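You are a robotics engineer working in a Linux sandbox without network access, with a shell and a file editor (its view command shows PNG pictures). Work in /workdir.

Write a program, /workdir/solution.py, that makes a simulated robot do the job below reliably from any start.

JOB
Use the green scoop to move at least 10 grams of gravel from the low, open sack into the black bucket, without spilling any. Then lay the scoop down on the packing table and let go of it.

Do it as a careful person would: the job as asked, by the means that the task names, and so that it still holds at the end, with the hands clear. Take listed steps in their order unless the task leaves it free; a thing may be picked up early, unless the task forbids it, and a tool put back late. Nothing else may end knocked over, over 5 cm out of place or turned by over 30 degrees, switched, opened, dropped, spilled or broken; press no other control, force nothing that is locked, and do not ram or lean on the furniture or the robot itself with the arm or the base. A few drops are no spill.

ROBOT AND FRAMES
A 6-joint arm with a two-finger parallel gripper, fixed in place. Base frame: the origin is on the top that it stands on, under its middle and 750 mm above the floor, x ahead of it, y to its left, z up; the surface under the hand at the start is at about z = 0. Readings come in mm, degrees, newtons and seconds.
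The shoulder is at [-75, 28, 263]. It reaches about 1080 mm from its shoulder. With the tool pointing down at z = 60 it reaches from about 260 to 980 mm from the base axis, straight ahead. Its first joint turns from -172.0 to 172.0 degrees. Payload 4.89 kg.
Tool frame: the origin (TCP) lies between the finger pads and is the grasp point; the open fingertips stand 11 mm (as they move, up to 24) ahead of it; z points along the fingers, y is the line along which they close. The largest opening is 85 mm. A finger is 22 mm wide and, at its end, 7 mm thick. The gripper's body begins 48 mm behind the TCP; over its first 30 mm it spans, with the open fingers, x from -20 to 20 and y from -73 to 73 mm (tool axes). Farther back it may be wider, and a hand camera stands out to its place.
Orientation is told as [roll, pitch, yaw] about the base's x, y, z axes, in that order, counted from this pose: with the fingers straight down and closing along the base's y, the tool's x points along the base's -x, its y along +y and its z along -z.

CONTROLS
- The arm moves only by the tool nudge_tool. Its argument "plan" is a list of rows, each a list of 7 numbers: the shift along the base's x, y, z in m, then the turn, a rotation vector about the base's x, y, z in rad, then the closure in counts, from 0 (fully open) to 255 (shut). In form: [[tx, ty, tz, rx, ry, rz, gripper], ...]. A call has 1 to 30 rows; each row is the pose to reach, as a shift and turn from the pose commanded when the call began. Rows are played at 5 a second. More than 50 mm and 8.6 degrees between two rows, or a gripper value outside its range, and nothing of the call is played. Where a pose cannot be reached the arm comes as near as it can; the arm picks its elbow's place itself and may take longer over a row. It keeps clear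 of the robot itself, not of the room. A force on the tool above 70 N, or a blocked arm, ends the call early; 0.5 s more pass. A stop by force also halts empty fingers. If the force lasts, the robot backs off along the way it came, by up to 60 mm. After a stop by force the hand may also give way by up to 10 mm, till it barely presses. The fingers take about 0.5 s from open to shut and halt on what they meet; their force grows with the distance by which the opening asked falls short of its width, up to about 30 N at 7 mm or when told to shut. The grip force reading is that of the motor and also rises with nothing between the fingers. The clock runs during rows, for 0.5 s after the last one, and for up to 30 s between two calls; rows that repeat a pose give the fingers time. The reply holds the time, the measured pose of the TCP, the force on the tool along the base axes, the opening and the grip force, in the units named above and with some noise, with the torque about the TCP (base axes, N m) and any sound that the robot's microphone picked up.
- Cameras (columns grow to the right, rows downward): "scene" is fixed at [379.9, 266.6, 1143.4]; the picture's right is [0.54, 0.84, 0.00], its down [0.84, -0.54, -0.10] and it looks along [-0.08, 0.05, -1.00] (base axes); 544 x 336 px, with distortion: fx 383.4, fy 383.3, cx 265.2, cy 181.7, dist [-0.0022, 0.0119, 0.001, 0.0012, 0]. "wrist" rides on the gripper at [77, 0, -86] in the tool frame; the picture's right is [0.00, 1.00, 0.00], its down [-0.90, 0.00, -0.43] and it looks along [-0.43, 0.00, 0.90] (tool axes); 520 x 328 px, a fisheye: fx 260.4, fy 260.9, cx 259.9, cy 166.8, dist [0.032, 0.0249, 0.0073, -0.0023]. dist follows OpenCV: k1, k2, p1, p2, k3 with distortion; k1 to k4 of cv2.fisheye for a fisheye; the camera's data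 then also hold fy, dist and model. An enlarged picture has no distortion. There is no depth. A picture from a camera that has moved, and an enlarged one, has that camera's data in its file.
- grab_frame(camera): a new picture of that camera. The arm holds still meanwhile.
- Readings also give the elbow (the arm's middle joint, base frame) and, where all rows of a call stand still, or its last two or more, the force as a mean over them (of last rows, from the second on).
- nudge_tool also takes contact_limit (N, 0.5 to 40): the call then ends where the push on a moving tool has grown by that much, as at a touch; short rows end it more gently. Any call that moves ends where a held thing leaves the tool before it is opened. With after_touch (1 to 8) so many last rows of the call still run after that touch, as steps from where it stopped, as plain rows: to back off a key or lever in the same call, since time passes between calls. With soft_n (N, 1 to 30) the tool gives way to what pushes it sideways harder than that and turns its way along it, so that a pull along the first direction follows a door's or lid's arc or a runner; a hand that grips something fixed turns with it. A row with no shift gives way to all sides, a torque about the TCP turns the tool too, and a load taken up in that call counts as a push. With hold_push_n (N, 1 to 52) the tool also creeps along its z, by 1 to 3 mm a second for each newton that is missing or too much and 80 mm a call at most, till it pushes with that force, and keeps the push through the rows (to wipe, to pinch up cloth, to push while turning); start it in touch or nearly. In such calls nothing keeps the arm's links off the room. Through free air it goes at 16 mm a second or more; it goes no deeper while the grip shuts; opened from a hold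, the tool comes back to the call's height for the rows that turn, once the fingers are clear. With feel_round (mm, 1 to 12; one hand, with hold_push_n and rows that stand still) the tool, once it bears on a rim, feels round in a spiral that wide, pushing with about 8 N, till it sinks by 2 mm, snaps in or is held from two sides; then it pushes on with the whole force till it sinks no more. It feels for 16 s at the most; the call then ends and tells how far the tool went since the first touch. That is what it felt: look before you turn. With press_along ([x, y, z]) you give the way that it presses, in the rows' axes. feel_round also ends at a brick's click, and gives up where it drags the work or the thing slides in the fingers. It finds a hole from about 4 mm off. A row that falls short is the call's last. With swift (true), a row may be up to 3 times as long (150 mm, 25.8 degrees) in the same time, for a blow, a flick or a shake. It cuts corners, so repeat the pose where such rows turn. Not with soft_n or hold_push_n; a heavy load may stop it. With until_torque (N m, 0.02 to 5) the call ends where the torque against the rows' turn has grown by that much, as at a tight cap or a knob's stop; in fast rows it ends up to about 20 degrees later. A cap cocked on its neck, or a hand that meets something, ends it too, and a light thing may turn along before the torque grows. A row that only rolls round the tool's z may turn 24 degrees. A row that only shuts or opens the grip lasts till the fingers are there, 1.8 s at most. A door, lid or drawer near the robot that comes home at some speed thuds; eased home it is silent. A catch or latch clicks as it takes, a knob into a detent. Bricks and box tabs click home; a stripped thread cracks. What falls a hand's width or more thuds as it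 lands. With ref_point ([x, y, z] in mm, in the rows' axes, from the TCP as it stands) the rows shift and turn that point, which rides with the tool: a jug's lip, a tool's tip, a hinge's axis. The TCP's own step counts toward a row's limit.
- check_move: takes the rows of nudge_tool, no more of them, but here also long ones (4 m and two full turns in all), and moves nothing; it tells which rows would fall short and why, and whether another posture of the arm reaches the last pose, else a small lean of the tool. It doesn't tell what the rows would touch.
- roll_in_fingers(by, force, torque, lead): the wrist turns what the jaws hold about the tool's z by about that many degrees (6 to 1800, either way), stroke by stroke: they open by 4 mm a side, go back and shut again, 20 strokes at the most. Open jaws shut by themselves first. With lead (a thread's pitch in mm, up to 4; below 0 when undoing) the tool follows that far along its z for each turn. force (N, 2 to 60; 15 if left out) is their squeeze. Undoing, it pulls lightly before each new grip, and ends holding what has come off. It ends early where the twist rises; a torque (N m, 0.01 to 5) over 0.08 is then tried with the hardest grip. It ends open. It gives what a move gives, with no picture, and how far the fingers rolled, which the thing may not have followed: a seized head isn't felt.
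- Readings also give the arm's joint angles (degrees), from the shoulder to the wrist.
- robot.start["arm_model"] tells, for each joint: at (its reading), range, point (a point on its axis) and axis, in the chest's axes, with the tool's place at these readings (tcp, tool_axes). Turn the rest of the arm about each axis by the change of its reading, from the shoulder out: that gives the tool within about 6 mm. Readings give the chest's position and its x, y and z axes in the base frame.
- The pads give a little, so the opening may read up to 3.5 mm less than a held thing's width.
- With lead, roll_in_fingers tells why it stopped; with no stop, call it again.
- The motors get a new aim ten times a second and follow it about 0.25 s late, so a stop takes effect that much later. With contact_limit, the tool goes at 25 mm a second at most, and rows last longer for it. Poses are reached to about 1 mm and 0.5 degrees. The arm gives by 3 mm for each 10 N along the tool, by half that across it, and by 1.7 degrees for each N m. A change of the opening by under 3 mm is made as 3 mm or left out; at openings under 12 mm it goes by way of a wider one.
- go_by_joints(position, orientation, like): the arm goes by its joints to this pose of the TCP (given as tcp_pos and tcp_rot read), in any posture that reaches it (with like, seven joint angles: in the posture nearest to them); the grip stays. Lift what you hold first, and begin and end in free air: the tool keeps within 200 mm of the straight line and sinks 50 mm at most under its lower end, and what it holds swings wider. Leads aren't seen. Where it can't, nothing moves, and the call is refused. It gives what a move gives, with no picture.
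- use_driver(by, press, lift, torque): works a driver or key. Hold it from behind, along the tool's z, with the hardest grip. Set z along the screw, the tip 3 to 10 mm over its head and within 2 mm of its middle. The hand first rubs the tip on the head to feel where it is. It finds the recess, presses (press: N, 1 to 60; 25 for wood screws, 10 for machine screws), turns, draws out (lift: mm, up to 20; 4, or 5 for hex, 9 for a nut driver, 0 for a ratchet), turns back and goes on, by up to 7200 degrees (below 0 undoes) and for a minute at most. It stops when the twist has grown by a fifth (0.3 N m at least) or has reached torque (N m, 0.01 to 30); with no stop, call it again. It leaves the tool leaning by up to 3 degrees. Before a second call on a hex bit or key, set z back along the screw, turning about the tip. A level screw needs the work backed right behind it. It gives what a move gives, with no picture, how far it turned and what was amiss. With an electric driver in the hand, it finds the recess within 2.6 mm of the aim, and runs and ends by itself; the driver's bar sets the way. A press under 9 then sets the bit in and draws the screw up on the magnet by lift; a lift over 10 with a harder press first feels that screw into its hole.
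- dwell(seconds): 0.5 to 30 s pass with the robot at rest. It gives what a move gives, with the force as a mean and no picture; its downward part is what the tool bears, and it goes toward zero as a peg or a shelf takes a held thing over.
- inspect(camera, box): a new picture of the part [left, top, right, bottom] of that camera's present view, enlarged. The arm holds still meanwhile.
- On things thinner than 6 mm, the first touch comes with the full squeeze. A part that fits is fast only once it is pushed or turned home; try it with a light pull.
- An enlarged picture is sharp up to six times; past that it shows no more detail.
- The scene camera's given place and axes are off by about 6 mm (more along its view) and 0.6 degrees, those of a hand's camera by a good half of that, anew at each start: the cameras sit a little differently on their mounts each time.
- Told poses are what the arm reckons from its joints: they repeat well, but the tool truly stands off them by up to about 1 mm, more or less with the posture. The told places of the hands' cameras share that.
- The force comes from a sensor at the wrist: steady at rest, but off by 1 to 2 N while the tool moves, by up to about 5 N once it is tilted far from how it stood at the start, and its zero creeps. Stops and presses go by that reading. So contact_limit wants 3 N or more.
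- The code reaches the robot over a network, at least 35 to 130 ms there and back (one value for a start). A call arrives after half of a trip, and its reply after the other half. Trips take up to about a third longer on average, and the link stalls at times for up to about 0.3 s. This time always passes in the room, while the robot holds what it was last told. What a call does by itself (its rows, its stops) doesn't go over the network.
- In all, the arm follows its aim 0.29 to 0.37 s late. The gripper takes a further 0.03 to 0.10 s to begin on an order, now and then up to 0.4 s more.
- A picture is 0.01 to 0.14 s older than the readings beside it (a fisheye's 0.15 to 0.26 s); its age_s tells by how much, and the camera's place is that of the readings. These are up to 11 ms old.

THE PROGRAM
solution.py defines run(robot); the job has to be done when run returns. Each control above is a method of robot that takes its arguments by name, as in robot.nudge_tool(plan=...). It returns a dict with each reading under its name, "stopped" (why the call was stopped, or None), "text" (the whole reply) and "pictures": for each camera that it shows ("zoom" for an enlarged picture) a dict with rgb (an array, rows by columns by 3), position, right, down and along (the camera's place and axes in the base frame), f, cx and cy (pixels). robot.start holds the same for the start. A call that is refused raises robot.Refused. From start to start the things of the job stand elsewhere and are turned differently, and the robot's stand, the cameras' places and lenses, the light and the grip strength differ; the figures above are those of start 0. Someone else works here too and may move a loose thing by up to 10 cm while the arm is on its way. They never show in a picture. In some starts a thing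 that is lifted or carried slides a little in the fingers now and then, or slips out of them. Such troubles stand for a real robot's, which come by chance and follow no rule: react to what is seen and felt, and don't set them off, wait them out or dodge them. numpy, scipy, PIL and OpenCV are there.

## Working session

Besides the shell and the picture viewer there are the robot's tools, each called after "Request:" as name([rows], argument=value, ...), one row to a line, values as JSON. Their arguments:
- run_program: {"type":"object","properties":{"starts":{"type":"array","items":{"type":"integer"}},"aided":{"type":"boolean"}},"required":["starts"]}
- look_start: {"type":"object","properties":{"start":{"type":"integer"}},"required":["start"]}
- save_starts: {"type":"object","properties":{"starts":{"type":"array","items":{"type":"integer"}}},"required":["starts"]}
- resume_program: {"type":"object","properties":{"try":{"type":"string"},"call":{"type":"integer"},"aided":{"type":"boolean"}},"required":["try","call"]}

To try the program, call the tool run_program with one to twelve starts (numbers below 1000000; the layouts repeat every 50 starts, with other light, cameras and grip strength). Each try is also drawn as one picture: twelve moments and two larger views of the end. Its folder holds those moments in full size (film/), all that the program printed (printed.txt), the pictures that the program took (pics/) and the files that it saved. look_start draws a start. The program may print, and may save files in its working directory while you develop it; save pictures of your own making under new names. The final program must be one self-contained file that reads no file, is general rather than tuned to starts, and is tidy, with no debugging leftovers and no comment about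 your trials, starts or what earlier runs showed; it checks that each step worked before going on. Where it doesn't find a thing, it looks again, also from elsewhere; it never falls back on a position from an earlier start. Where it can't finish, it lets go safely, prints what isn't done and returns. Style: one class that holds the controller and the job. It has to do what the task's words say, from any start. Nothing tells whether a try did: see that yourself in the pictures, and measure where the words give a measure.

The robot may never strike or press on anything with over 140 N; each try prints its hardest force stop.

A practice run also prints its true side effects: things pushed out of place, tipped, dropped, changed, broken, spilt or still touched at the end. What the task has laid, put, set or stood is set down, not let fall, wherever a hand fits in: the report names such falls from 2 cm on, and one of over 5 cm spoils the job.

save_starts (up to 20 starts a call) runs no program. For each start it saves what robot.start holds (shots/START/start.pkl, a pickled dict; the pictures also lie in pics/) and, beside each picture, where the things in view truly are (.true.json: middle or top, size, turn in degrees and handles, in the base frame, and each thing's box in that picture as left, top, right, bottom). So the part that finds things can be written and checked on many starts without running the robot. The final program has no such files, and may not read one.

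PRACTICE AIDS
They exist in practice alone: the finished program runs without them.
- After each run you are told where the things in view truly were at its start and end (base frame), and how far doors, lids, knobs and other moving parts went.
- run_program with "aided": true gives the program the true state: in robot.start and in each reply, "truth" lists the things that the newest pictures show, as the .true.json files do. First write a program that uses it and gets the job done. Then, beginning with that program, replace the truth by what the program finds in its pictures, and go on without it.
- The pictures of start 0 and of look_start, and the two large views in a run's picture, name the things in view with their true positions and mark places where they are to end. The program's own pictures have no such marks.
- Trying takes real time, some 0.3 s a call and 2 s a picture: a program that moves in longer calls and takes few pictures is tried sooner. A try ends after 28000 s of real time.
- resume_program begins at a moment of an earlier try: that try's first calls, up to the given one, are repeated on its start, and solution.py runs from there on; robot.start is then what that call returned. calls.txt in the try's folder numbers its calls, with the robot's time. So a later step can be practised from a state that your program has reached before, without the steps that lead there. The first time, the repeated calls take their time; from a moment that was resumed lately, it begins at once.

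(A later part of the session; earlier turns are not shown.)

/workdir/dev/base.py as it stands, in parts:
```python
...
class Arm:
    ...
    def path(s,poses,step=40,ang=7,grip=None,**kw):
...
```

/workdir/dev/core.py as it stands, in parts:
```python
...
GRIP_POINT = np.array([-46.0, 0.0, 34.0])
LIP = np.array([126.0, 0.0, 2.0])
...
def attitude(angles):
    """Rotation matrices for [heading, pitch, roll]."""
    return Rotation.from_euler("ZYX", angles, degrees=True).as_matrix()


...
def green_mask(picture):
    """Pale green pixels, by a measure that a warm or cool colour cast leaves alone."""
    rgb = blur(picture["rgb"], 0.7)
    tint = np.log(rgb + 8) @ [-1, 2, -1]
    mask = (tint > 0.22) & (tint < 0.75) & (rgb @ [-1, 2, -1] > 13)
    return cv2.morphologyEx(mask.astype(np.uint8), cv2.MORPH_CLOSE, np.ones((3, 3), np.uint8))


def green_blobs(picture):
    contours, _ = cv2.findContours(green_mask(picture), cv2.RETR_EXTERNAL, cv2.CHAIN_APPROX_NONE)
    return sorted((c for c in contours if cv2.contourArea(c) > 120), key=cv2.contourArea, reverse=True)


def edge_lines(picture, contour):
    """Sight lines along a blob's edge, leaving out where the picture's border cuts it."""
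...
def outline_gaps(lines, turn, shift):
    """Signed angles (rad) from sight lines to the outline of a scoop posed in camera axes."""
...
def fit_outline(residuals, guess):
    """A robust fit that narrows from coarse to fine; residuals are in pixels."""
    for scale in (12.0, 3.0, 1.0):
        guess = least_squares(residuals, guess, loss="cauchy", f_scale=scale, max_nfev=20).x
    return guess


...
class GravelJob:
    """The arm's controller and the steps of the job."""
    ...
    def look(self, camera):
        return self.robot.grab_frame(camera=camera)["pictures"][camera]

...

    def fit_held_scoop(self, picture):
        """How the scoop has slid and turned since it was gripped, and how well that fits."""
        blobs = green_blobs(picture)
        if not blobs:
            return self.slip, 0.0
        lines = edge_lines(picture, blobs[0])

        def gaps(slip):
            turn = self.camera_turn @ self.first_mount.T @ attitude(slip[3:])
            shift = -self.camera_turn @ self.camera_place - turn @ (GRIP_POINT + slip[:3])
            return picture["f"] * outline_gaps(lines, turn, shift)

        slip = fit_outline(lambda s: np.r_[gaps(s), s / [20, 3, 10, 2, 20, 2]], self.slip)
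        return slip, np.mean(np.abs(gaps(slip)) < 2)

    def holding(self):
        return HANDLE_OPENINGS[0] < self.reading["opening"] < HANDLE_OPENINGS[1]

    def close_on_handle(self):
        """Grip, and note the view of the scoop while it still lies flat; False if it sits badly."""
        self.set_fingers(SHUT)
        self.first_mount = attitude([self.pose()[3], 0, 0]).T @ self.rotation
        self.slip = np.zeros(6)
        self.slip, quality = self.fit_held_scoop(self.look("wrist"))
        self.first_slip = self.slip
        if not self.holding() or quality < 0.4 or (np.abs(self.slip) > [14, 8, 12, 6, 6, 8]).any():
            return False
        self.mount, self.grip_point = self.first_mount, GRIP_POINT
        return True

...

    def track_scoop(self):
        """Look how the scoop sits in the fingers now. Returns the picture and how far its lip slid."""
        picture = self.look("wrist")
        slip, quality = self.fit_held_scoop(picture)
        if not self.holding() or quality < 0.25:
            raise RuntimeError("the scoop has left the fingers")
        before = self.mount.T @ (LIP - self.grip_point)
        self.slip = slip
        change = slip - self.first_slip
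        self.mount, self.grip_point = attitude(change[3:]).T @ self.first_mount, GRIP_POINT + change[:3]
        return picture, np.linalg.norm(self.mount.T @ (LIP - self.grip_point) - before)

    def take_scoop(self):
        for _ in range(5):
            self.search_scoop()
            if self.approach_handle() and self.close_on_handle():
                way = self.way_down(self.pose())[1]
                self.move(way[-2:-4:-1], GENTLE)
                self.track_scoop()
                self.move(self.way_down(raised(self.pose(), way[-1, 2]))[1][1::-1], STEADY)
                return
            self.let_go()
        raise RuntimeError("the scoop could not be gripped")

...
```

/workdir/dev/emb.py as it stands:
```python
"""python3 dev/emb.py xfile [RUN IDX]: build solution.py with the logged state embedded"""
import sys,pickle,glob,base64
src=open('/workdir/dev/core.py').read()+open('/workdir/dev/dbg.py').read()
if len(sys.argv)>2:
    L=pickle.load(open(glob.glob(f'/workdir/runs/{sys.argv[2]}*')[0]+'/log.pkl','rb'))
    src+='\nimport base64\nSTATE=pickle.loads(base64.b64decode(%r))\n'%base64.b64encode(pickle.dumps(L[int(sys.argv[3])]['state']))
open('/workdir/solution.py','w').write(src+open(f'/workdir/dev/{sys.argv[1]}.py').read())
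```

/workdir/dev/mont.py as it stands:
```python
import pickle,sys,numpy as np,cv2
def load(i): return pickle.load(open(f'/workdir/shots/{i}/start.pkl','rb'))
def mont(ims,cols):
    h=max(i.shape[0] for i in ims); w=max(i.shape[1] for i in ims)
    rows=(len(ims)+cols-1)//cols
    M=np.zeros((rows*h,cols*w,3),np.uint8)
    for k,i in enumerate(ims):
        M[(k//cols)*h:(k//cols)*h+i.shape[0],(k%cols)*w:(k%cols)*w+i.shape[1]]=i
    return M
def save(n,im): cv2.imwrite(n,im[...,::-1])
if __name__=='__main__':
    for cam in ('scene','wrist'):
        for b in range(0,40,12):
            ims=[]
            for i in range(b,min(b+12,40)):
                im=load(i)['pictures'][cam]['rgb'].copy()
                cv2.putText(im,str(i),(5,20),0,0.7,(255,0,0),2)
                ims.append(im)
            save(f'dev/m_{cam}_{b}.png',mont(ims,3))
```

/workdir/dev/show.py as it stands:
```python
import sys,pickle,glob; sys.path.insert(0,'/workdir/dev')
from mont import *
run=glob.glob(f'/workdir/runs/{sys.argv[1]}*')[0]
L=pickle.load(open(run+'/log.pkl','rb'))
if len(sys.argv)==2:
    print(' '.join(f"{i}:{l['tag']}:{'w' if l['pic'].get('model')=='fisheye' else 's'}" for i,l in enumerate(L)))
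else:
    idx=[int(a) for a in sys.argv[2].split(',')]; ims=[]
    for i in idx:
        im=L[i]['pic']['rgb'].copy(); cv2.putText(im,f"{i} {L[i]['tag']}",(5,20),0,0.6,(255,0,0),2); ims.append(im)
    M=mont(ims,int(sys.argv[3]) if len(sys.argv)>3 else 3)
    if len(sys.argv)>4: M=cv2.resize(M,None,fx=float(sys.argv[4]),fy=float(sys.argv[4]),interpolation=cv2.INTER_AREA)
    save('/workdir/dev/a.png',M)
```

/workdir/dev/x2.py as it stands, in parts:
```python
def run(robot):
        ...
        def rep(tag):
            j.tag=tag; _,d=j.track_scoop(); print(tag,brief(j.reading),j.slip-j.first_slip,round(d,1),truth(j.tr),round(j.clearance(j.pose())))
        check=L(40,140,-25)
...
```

View /workdir/dev/a.png

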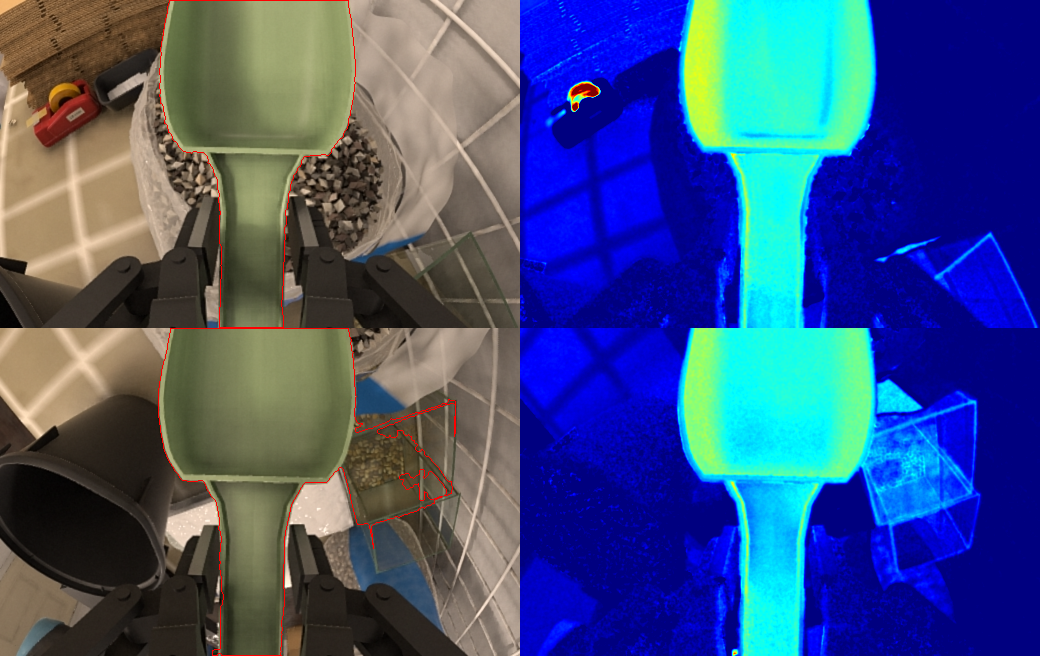

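```bash
cd /workdir && python3 - <<'E'
s=open('dev/core.py').read()
s=s.replace('''    mask = (tint > 0.22) & (tint < 0.75) & (rgb @ [-1, 2, -1] > 13)
''','''    mask = (tint > 0.22) & (tint < 0.75) & (rgb @ [-1, 2, -1] > 13) & (rgb[..., 1] > 0.9 * rgb[..., 2])
''')
s=s.replace('''def green_blobs(picture):
    contours, _ = cv2.findContours(green_mask(picture), cv2.RETR_EXTERNAL, cv2.CHAIN_APPROX_NONE)
''','''def green_blobs(picture, least_width=1):
    brush = cv2.getStructuringElement(cv2.MORPH_ELLIPSE, (least_width, least_width))
    mask = cv2.morphologyEx(green_mask(picture), cv2.MORPH_OPEN, brush)
    contours, _ = cv2.findContours(mask, cv2.RETR_EXTERNAL, cv2.CHAIN_APPROX_NONE)
''')
a=s.index('    def fit_held_scoop'); b=s.index('    def holding')
s=s[:a]+'''    def fit_held_scoop(self, picture, free):
        """The scoop's shift and turn in the hand, of which some are free, and how well that fits."""
        blobs = green_blobs(picture, least_width=9)
        if not blobs:
            return self.slip, 0.0
        lines = edge_lines(picture, blobs[0])
        slip = self.slip.copy()

        def gaps(values):
            slip[free] = values
            turn = self.camera_turn @ self.first_mount.T @ attitude(slip[3:])
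            shift = -self.camera_turn @ self.camera_place - turn @ (GRIP_POINT + slip[:3])
            return picture["f"] * outline_gaps(lines, turn, shift)

        likely = np.array([20, 3, 10, 2, 20, 2])[free]
        values = fit_outline(lambda values: np.r_[gaps(values), values / likely], self.slip[free])
        return slip, np.mean(np.abs(gaps(values)) < 2)

'''+s[b:]
s=s.replace('self.slip, quality = self.fit_held_scoop(self.look("wrist"))','self.slip, quality = self.fit_held_scoop(self.look("wrist"), list(range(6)))')
a=s.index('    def track_scoop'); b=s.index('    def take_scoop')
s=s[:a]+'''    def track_scoop(self):
        """Look how the scoop sits in the fingers now. Returns the picture and how far its lip slid."""
        if not self.holding():
            raise RuntimeError("the scoop has left the fingers")
        picture = self.look("wrist")
        slip, quality = self.fit_held_scoop(picture, free=[0, 2, 4])
        change = slip - self.first_slip
        mount, grip_point = attitude(change[3:]).T @ self.first_mount, GRIP_POINT + change[:3]
        slid = np.linalg.norm(mount.T @ (LIP - grip_point) - self.mount.T @ (LIP - self.grip_point))
        self.quality = quality
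        if quality < 0.35 or slid < 4:
            return picture, 0.0
        self.slip, self.mount, self.grip_point = slip, mount, grip_point
        return picture, slid

'''+s[b:]
open('dev/core.py','w').write(s)
E
cat > dev/t2.py <<'E'
import sys,pickle; sys.path.insert(0,'dev')
from mont import *
exec(open('dev/core.py').read())
np.set_printoptions(precision=1,suppress=True)
import time
for run,idx in (('009_start3',(0,3)),('008_start3',range(17,31))):
  L=pickle.load(open(f'runs/{run}/log.pkl','rb'))
  for i in idx:
    j=GravelJob.__new__(GravelJob); j.__dict__.update(L[i]['state']); j.slip=j.first_slip.copy()
    t=time.time(); s,q=j.fit_held_scoop(L[i]['pic'],[0,2,4]); print(run,i,s-j.first_slip,round(q,2),round(time.time()-t,2))
E
python3 dev/t2.py; sed -i 's/round(d,1),truth/round(d,1),round(j.quality,2),truth/' dev/x2.py; python3 dev/emb.py x2 008 17
```

```text
009_start3 0 [-0.5  0.   2.7  0.  -1.2  0. ] 0.88 0.04
009_start3 3 [-0.3  0.   5.3  0.  -2.6  0. ] 0.62 0.03
008_start3 17 [-0.1  0.   1.   0.  -0.7  0. ] 0.93 0.03
008_start3 18 [ 0.6  0.   3.   0.  -1.   0. ] 0.83 0.05
008_start3 19 [ 0.3  0.   3.1  0.  -1.4  0. ] 0.86 0.03
008_start3 20 [ 0.1  0.   3.5  0.  -2.4  0. ] 0.87 0.03
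008_start3 21 [ 0.1  0.   3.6  0.  -2.6  0. ] 0.86 0.04
008_start3 22 [-0.   0.   4.2  0.  -3.2  0. ] 0.89 0.04
008_start3 23 [-0.6  0.   2.7  0.  -2.3  0. ] 0.93 0.03
008_start3 24 [-0.6  0.   1.8  0.  -1.5  0. ] 0.91 0.03
008_start3 25 [-0.6  0.   1.9  0.  -1.5  0. ] 0.91 0.02
008_start3 26 [-0.6  0.   1.2  0.  -0.9  0. ] 0.92 0.02
008_start3 27 [-0.1  0.   1.7  0.  -0.9  0. ] 0.87 0.03
008_start3 28 [-0.1  0.   2.3  0.  -1.5  0. ] 0.88 0.03
008_start3 29 [ 0.4  0.   3.5  0.  -2.1  0. ] 0.79 0.04
008_start3 30 [ 0.6  0.   3.8  0.  -1.8  0. ] 0.78 0.04
```

Request:
resume_program(try="008_start3", call=37, aided=true)

```text
start 3: the program ran to its end; ended at 160 s after 67 calls; force stops 0; side effects: spilled 5 ml or g; spilled 5 ml, and the words allow no drop; scoop is still touched; something was spilt; picture: runs/010_start3/film.png
truly, at the start (base frame, mm): plastic scoop middle [59.0, 570.0, 21.0], turned -91.0 degrees; open gravel sack middle [566.0, 464.0, 68.0], turned -90.0 degrees; bucket middle [300.0, 310.0, 105.0], turned -90.0 degrees; packing table top top [294.0, -17.0, 0.0], turned -90.0 degrees; bucket handle middle [194.0, 310.0, 184.0], turned to 93.0 degrees (shut 93.0, open -93.0); right near flap middle [320.0, 786.0, 200.0], turned to 0.1 degrees (shut 90.0, open 0.0); right lower flap middle [366.0, 787.0, 197.0], turned to 0.0 degrees (shut 90.0, open 0.0)
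truly, at the end (base frame, mm): plastic scoop middle [551.0, 386.0, 233.0], turned 66.0 degrees; open gravel sack middle [562.0, 460.0, 68.0], turned -91.0 degrees; bucket middle [300.0, 310.0, 105.0], turned -90.0 degrees; packing table top top [294.0, -17.0, 0.0], turned -90.0 degrees; sack collar middle [654.0, 460.0, 165.0], its own corners [[564.0, 612.0, 131.0], [560.0, 311.0, 131.0], [690.0, 377.0, 226.0], [688.0, 559.0, 211.0]], 19% lying open; small glass tank middle [630.0, 228.0, 83.0], turned -91.0 degrees; small glass tank middle [640.0, 113.0, 83.0], turned -90.0 degrees; polythene bag middle [410.0, 86.0, 35.0]; polythene bag middle [406.0, 90.0, 28.0]; bucket handle middle [194.0, 310.0, 184.0], turned to 93.0 degrees (shut 93.0, open -93.0); polythene bag middle [404.0, 86.0, 32.0]; polythene bag pack middle [407.0, 90.0, 20.0], turned -91.0 degrees; polythene bag pack middle [387.0, 103.0, 7.0], turned -91.0 degrees; plastic fern middle [535.0, 651.0, 21.0], turned -90.0 degrees; variegated plastic plant middle [572.0, 659.0, 34.0], turned -90.0 degrees; plastic grass plant middle [612.0, 656.0, 50.0], turned -90.0 degrees
truly, parts that move: bucket handle turns from 93 (shut) to -93 (open) degrees: 93 at the start, 93 to 93 on the way, 93 at the end; right near flap turns from 90 (shut) to 0 (open) degrees: 0.1 at the start, 0.1 to 0.1 on the way, 0.1 at the end; right lower flap turns from 90 (shut) to 0 (open) degrees: 0 at the start, 0 to 0 on the way, 0 at the end; tape roll turns from 0 (shut) to 360 (open) degrees: -0 at the start, -0 to -0 on the way, -0 at the end; right far flap turns from 90 (shut) to 0 (open) degrees: 0 at the start, 0 to 0 on the way, 0 at the end; right upper flap turns from 90 (shut) to 0 (open) degrees: 0.4 at the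 start, 0.4 to 0.4 on the way, 0.4 at the end
63 ([552.0, 386.0, 232.0], 65.0, 28) 18
W Aempty 106.0 [531.5, 345.6, 218.3] [0.3, 74.3, -113.5] [2.8, 1.6, 0.6] [-0.25, 0.26, 0.22] 35.3 32.9
W Aempty 108.6 [531.5, 345.6, 218.4] [0.3, 74.3, -113.5] [2.6, 1.1, 0.1] [-0.17, 0.21, 0.21] 35.3 32.8
Aempty 103.4 [531.5, 345.5, 218.3] [0.3, 74.3, -113.5] [2.5, 1.1, 0.6] [-0.22, 0.24, 0.2] 35.3 32.8 [ 1.95  0.   -4.9   0.   24.4   0.  ] 0.0 0.55 ([551.0, 386.0, 232.0], 65.0, 27) 18
B0 113.1 [494.1, 259.2, 250.8] [0.0, 21.3, -113.7] [0.8, 0.8, 0.0] [-0.17, 0.16, 0.0] 35.3 32.7 [ 1.95  0.   -4.9   0.   24.4   0.  ] 0.0 0.56 ([511.0, 293.0, 222.0], 65.0, 26) 42
Bin 118.5 [528.8, 338.5, 204.9] [0.0, 21.3, -113.7] [0.9, 0.5, 0.6] [-0.16, 0.16, 0.0] 35.3 32.7 [ 1.95  0.   -4.9   0.   24.4   0.  ] 0.0 0.59 ([545.0, 373.0, 176.0], 65.0, 26) 45
Bin 121.8 [545.0, 373.2, 186.3] [0.1, 21.6, -113.7] [-2.2, -6.0, 5.9] [0.06, 0.08, 0.02] 35.3 33.0 [ 1.95  0.   -4.9   0.   24.4   0.  ] 0.0 0.5 ([562.0, 407.0, 158.0], 65.0, 26) 24
Bup0 124.5 [540.8, 364.8, 168.4] [-0.1, 31.3, -114.1] [-0.4, -3.3, 4.3] [-0.24, 0.19, -0.02] 35.3 32.7 [ 2.63  0.   -5.67  0.   27.16  0.  ] 7.7 0.51 ([559.0, 403.0, 146.0], 65.0, 17) 7
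Bup1 127.1 [538.4, 359.4, 152.6] [0.0, 44.0, -114.1] [1.9, 1.7, 3.7] [-0.25, 0.2, -0.02] 35.3 32.9 [ 2.63  0.   -5.67  0.   27.16  0.  ] 0.0 0.34 ([558.0, 401.0, 141.0], 65.0, 5) -7
Bup2 129.6 [538.1, 356.4, 145.1] [-0.3, 54.1, -114.5] [9.1, 5.1, 4.8] [0.21, 0.19, -0.12] 35.3 32.2 [ 2.63  0.   -5.67  0.   27.16  0.  ] 0.0 0.28 ([558.0, 399.0, 140.0], 66.0, 4) -16
Bup3 132.1 [538.6, 356.3, 138.3] [-1.3, 66.7, -115.7] [14.8, 8.6, 14.6] [0.27, 0.31, -0.43] 35.3 32.9 [-0.04  0.   -7.12  0.   32.16  0.  ] 13.4 0.38 ([559.0, 398.0, 143.0], 65.0, 17) -15
W Bfull 137.1 [532.0, 345.8, 218.2] [-0.7, 81.9, -114.6] [2.6, 1.5, -1.3] [-0.05, 0.12, 0.17] 35.3 32.9
W Bfull 139.6 [532.0, 345.8, 218.2] [-0.7, 81.9, -114.6] [2.5, 1.2, -1.0] [-0.09, 0.15, 0.19] 35.3 32.2
Bfull 134.5 [532.0, 345.9, 218.2] [-0.7, 81.9, -114.6] [2.7, 1.5, -1.3] [-0.04, 0.13, 0.19] 35.3 32.7 [-3.6   0.   -2.42  0.   28.75  0.  ] 7.7 0.51 ([551.0, 386.0, 235.0], 66.0, 31) 22
W Bempty 157.1 [531.9, 345.7, 218.5] [0.7, 78.4, -113.0] [2.8, 1.3, -0.7] [-0.13, 0.19, 0.22] 35.3 33.0
W Bempty 159.7 [531.9, 345.7, 218.5] [0.7, 78.4, -113.0] [2.9, 1.0, -0.6] [-0.12, 0.2, 0.27] 35.3 33.0
Bempty 154.6 [531.9, 345.6, 218.5] [0.7, 78.4, -113.0] [2.6, 1.3, -0.5] [-0.17, 0.19, 0.22] 35.3 33.3 [-3.6   0.   -2.42  0.   28.75  0.  ] 0.0 0.48 ([551.0, 386.0, 233.0], 66.0, 28) 24
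```

```bash
cd /workdir; cut -c1-220 runs/010_start3/printed.txt; python3 dev/show.py 010
```

```text
W w0 54.2 [532.6, 346.0, 218.4] [-0.3, 49.8, -113.8] [1.2, 0.9, 0.5] [-0.16, 0.19, 0.05] 35.3 32.7
W w0 56.8 [532.6, 346.0, 218.4] [-0.3, 49.8, -113.9] [1.1, 0.9, 0.5] [-0.16, 0.19, 0.03] 35.3 32.7
w0 51.6 [532.6, 346.0, 218.4] [-0.3, 49.8, -113.8] [1.3, 1.2, 0.5] [-0.19, 0.19, 0.04] 35.3 32.7 [0. 0. 0. 0. 0. 0.] 0.0 0.88 ([554.0, 389.0, 225.0], 64.0, 25) 45
A0 61.8 [517.4, 312.1, 282.7] [0.0, -15.0, -114.1] [0.3, -0.1, -0.7] [-0.02, 0.06, -0.01] 35.3 33.0 [0. 0. 0. 0. 0. 0.] 0.0 0.47 ([530.0, 336.0, 242.0], 63.0, 39) 44
Ain 66.2 [539.9, 362.2, 237.6] [0.0, -14.9, -114.1] [-1.0, -3.2, 3.7] [0.19, 0.0, -0.01] 35.3 32.7 [ 0.57  0.    5.45  0.   -3.23  0.  ] 4.5 0.8 ([553.0, 386.0, 197.0], 63.0, 39) 21
Ain 69.1 [551.8, 387.4, 221.8] [0.3, -18.0, -114.2] [-2.6, -7.2, 8.3] [0.08, -0.08, -0.06] 35.3 32.7 [ 0.57  0.    5.45  0.   -3.23  0.  ] 0.0 0.87 ([564.0, 409.0, 180.0], 63.0, 42) 3
Aup0 71.7 [545.1, 373.5, 208.4] [0.3, -8.4, -114.1] [-1.8, -5.4, 6.2] [-0.01, -0.01, -0.05] 35.3 32.8 [ 0.57  0.    5.45  0.   -3.23  0.  ] 0.0 0.88 ([560.0, 401.0, 170.0], 64.0, 35) 22
Aup1 74.2 [538.8, 360.3, 196.7] [0.1, 1.7, -113.9] [-0.3, -2.8, 3.3] [-0.02, 0.0, -0.09] 35.3 32.5 [0.04 0.   2.85 0.   2.19 0.  ] 13.9 0.88 ([555.0, 392.0, 164.0], 64.0, 27) 32
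Aup2 77.0 [533.6, 348.7, 187.1] [0.2, 16.9, -114.0] [0.9, 0.2, 0.8] [-0.2, 0.21, 0.03] 35.3 33.0 [ 1.41  0.   -0.71  0.   13.04  0.  ] 29.8 0.69 ([551.0, 384.0, 160.0], 64.0, 21) 26
Aup3 80.5 [530.3, 340.8, 175.3] [-0.3, 39.6, -114.2] [1.2, 0.6, -0.4] [-0.17, 0.22, 0.06] 35.3 33.1 [ 1.95  0.   -4.9   0.   24.4   0.  ] 30.2 0.55 ([550.0, 381.0, 161.0], 65.0, 7) 16
W Afull 86.3 [531.7, 345.6, 218.6] [-0.2, 74.4, -114.0] [2.7, 0.7, -0.3] [-0.09, 0.19, 0.24] 35.3 33.0
W Afull 88.8 [531.7, 345.6, 218.6] [-0.2, 74.4, -114.0] [2.8, 0.9, -0.7] [-0.04, 0.17, 0.24] 35.3 32.6
Afull 83.7 [531.7, 345.5, 218.6] [-0.2, 74.4, -114.0] [2.9, 1.2, -0.4] [-0.1, 0.19, 0.23] 35.3 32.5 [ 1.95  0.   -4.9   0.   24.4   0.  ] 0.0 0.63 ([552.0, 386.0, 232.0], 65.0, 28) 18
W Aempty 106.0 [531.5, 345.6, 218.3] [0.3, 74.3, -113.5] [2.8, 1.6, 0.6] [-0.25, 0.26, 0.22] 35.3 32.9
W Aempty 108.6 [531.5, 345.6, 218.4] [0.3, 74.3, -113.5] [2.6, 1.1, 0.1] [-0.17, 0.21, 0.21] 35.3 32.8
Aempty 103.4 [531.5, 345.5, 218.3] [0.3, 74.3, -113.5] [2.5, 1.1, 0.6] [-0.22, 0.24, 0.2] 35.3 32.8 [ 1.95  0.   -4.9   0.   24.4   0.  ] 0.0 0.55 ([551.0, 386.0, 232.0], 65.0, 27) 18
B0 113.1 [494.1, 259.2, 250.8] [0.0, 21.3, -113.7] [0.8, 0.8, 0.0] [-0.17, 0.16, 0.0] 35.3 32.7 [ 1.95  0.   -4.9   0.   24.4   0.  ] 0.0 0.56 ([511.0, 293.0, 222.0], 65.0, 26) 42
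Bin 118.5 [528.8, 338.5, 204.9] [0.0, 21.3, -113.7] [0.9, 0.5, 0.6] [-0.16, 0.16, 0.0] 35.3 32.7 [ 1.95  0.   -4.9   0.   24.4   0.  ] 0.0 0.59 ([545.0, 373.0, 176.0], 65.0, 26) 45
Bin 121.8 [545.0, 373.2, 186.3] [0.1, 21.6, -113.7] [-2.2, -6.0, 5.9] [0.06, 0.08, 0.02] 35.3 33.0 [ 1.95  0.   -4.9   0.   24.4   0.  ] 0.0 0.5 ([562.0, 407.0, 158.0], 65.0, 26) 24
Bup0 124.5 [540.8, 364.8, 168.4] [-0.1, 31.3, -114.1] [-0.4, -3.3, 4.3] [-0.24, 0.19, -0.02] 35.3 32.7 [ 2.63  0.   -5.67  0.   27.16  0.  ] 7.7 0.51 ([559.0, 403.0, 146.0], 65.0, 17) 7
Bup1 127.1 [538.4, 359.4, 152.6] [0.0, 44.0, -114.1] [1.9, 1.7, 3.7] [-0.25, 0.2, -0.02] 35.3 32.9 [ 2.63  0.   -5.67  0.   27.16  0.  ] 0.0 0.34 ([558.0, 401.0, 141.0], 65.0, 5) -7
Bup2 129.6 [538.1, 356.4, 145.1] [-0.3, 54.1, -114.5] [9.1, 5.1, 4.8] [0.21, 0.19, -0.12] 35.3 32.2 [ 2.63  0.   -5.67  0.   27.16  0.  ] 0.0 0.28 ([558.0, 399.0, 140.0], 66.0, 4) -16
Bup3 132.1 [538.6, 356.3, 138.3] [-1.3, 66.7, -115.7] [14.8, 8.6, 14.6] [0.27, 0.31, -0.43] 35.3 32.9 [-0.04  0.   -7.12  0.   32.16  0.  ] 13.4 0.38 ([559.0, 398.0, 143.0], 65.0, 17) -15
W Bfull 137.1 [532.0, 345.8, 218.2] [-0.7, 81.9, -114.6] [2.6, 1.5, -1.3] [-0.05, 0.12, 0.17] 35.3 32.9
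W Bfull 139.6 [532.0, 345.8, 218.2] [-0.7, 81.9, -114.6] [2.5, 1.2, -1.0] [-0.09, 0.15, 0.19] 35.3 32.2
Bfull 134.5 [532.0, 345.9, 218.2] [-0.7, 81.9, -114.6] [2.7, 1.5, -1.3] [-0.04, 0.13, 0.19] 35.3 32.7 [-3.6   0.   -2.42  0.   28.75  0.  ] 7.7 0.51 ([551.0, 386.0, 235.0], 66.0, 31) 22
W Bempty 157.1 [531.9, 345.7, 218.5] [0.7, 78.4, -113.0] [2.8, 1.3, -0.7] [-0.13, 0.19, 0.22] 35.3 33.0
W Bempty 159.7 [531.9, 345.7, 218.5] [0.7, 78.4, -113.0] [2.9, 1.0, -0.6] [-0.12, 0.2, 0.27] 35.3 33.0
Bempty 154.6 [531.9, 345.6, 218.5] [0.7, 78.4, -113.0] [2.6, 1.3, -0.5] [-0.17, 0.19, 0.22] 35.3 33.3 [-3.6   0.   -2.42  0.   28.75  0.  ] 0.0 0.48 ([551.0, 386.0, 233.0], 66.0, 28) 24
0:w0:w 1:w0:s 2:w0:s 3:A0:w 4:Ain:w 5:Ain:w 6:Aup0:w 7:Aup1:w 8:Aup2:w 9:Aup3:w 10:Afull:w 11:Afull:s 12:Afull:s 13:Aempty:w 14:Aempty:s 15:Aempty:s 16:B0:w 17:Bin:w 18:Bin:w 19:Bup0:w 20:Bup1:w 21:Bup2:w 22:Bup3:w 23:Bfull:w 24:Bfull:s 25:Bfull:s 26:Bempty:w 27:Bempty:s 28:Bempty:s
```

View /workdir/runs/010_start3/film.png

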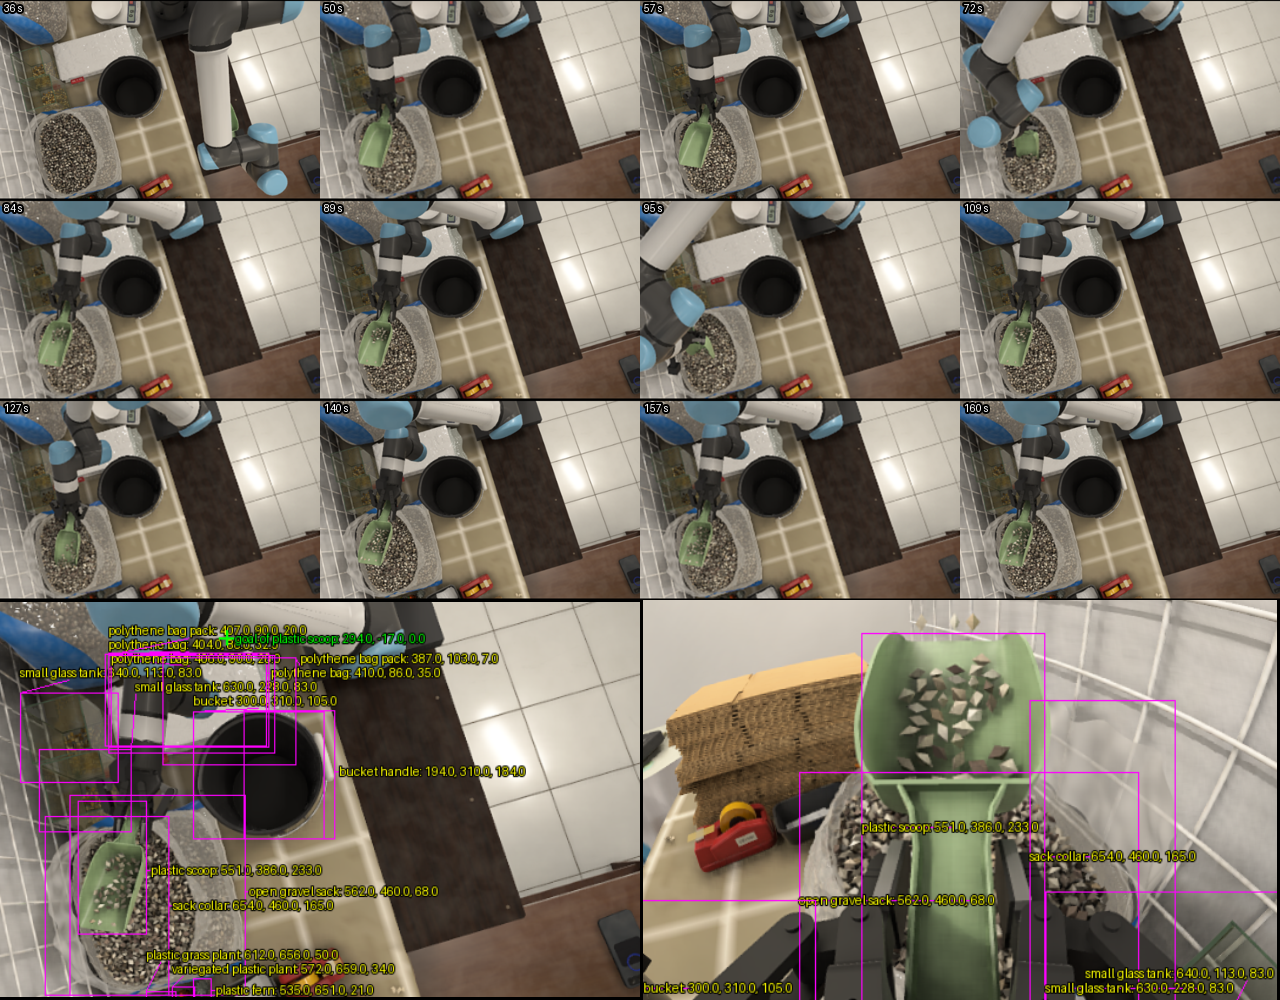

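```bash
cd /workdir && python3 dev/show.py 010 5,6,7,8,9,10,12,13,15,18,20,22,23,25,28 3
```

```text
(no output)
```

View /workdir/dev/a.png

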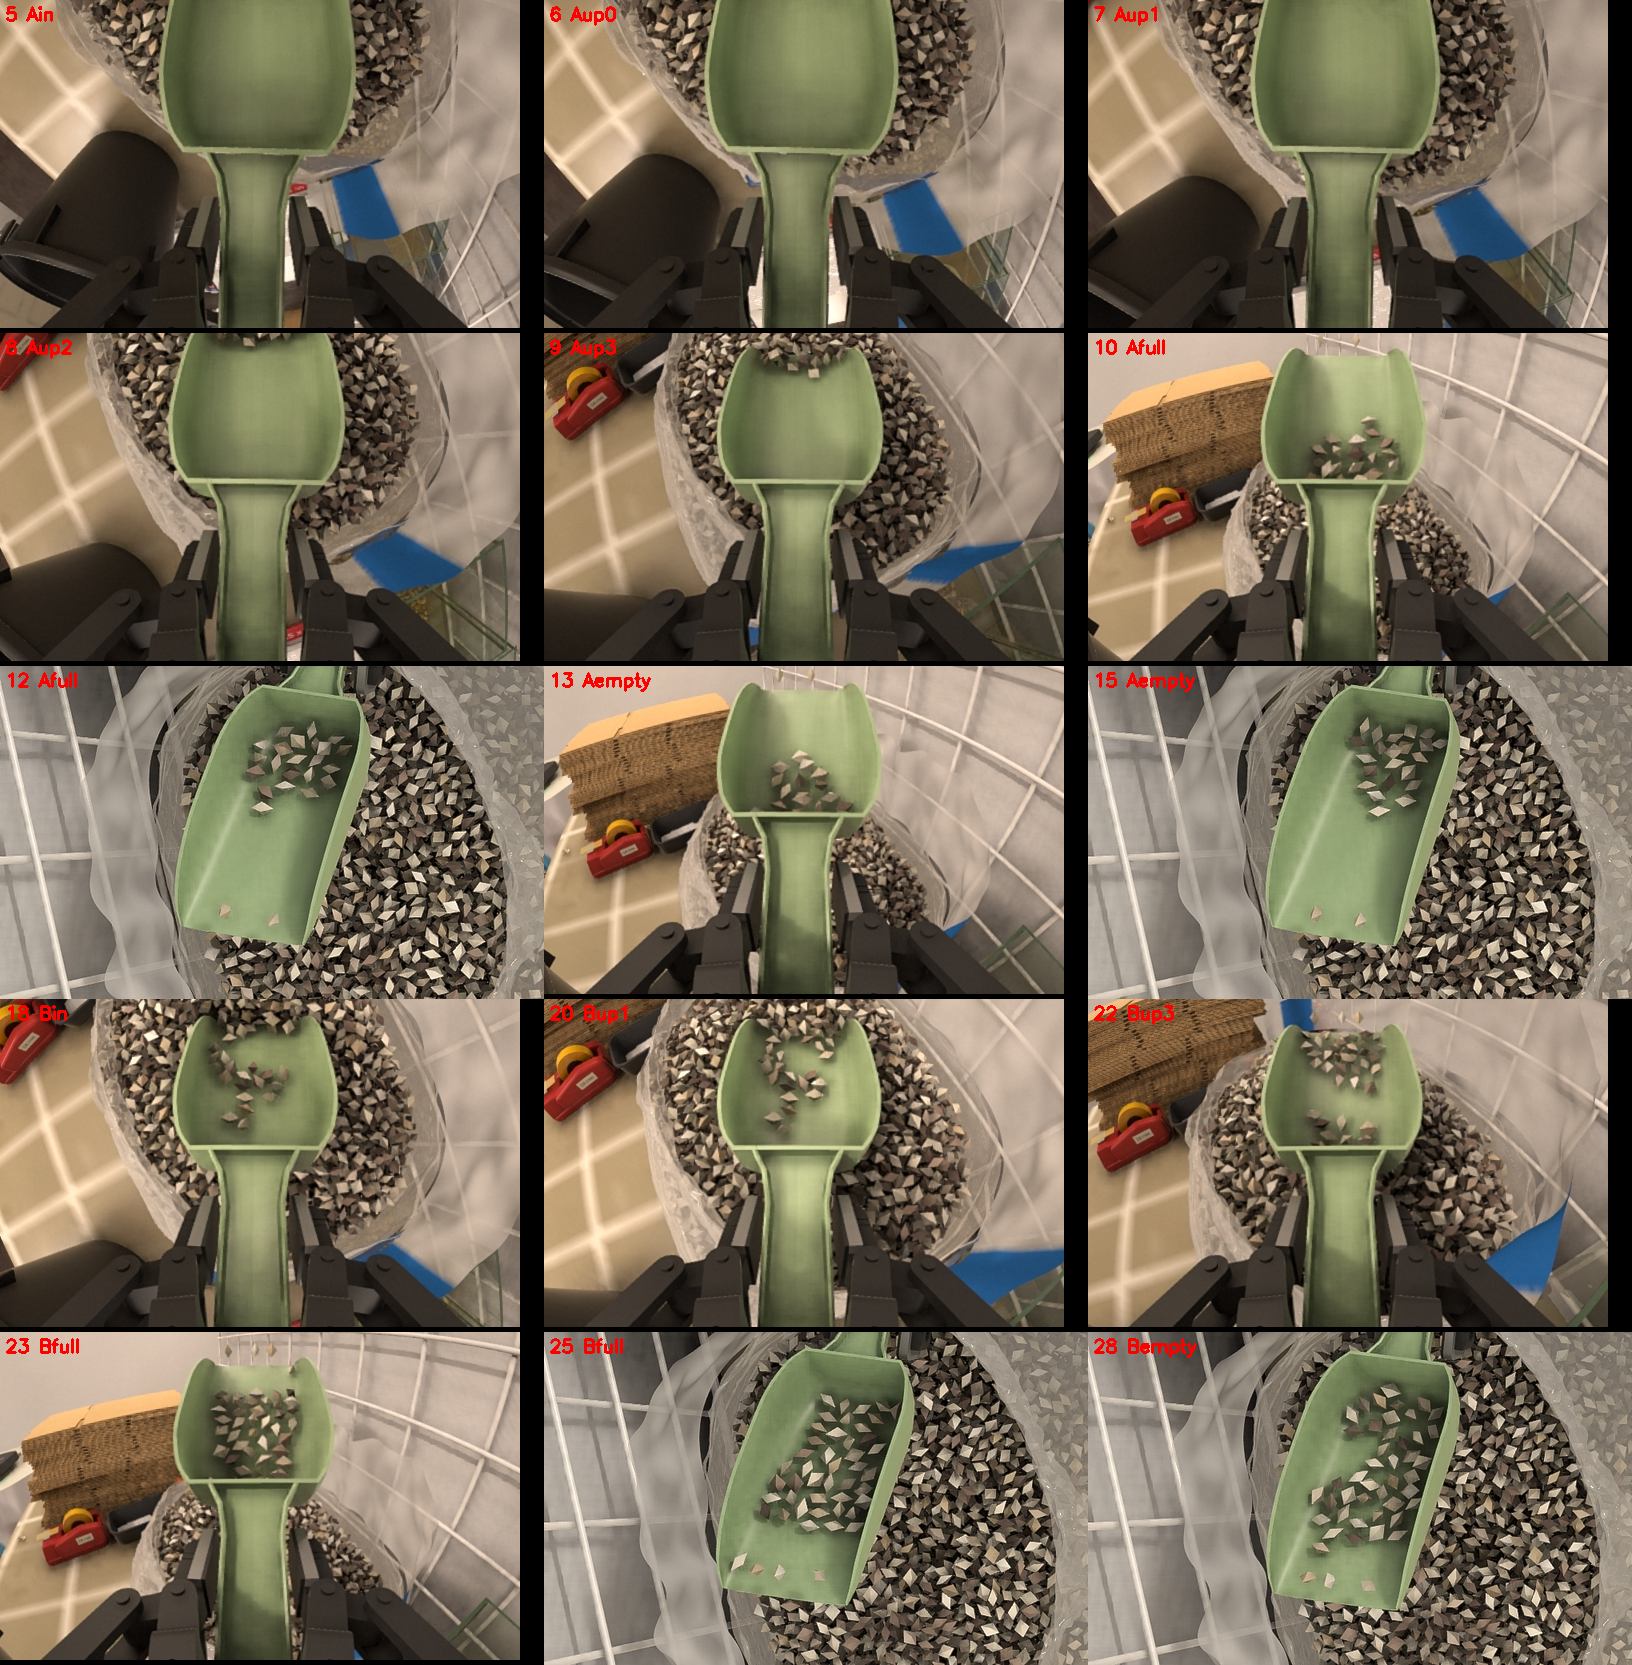

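```bash
cd /workdir && ls runs/010_start3/film && python3 - <<'E'
import sys,pickle,glob; sys.path.insert(0,'dev')
from mont import *
L=pickle.load(open('runs/010_start3/log.pkl','rb'))
f=cv2.imread(glob.glob('runs/010_start3/film/*95s.png')[0])[...,::-1]
z=lambda im,x0,y0,x1,y1: cv2.resize(im[y0:y1,x0:x1],(720,540),interpolation=cv2.INTER_CUBIC)
save('dev/a.png',mont([z(f,40,215,220,350),z(L[10]['pic']['rgb'],150,0,370,165),z(L[23]['pic']['rgb'],150,0,370,165),z(L[22]['pic']['rgb'],150,0,370,165),z(L[12]['pic']['rgb'],150,160,370,325),z(L[25]['pic']['rgb'],150,160,370,325)],2))
E
```

```text
00_36s.png
01_50s.png
02_57s.png
03_72s.png
04_84s.png
05_89s.png
06_95s.png
07_109s.png
08_127s.png
09_140s.png
10_157s.png
11_160s.png
```

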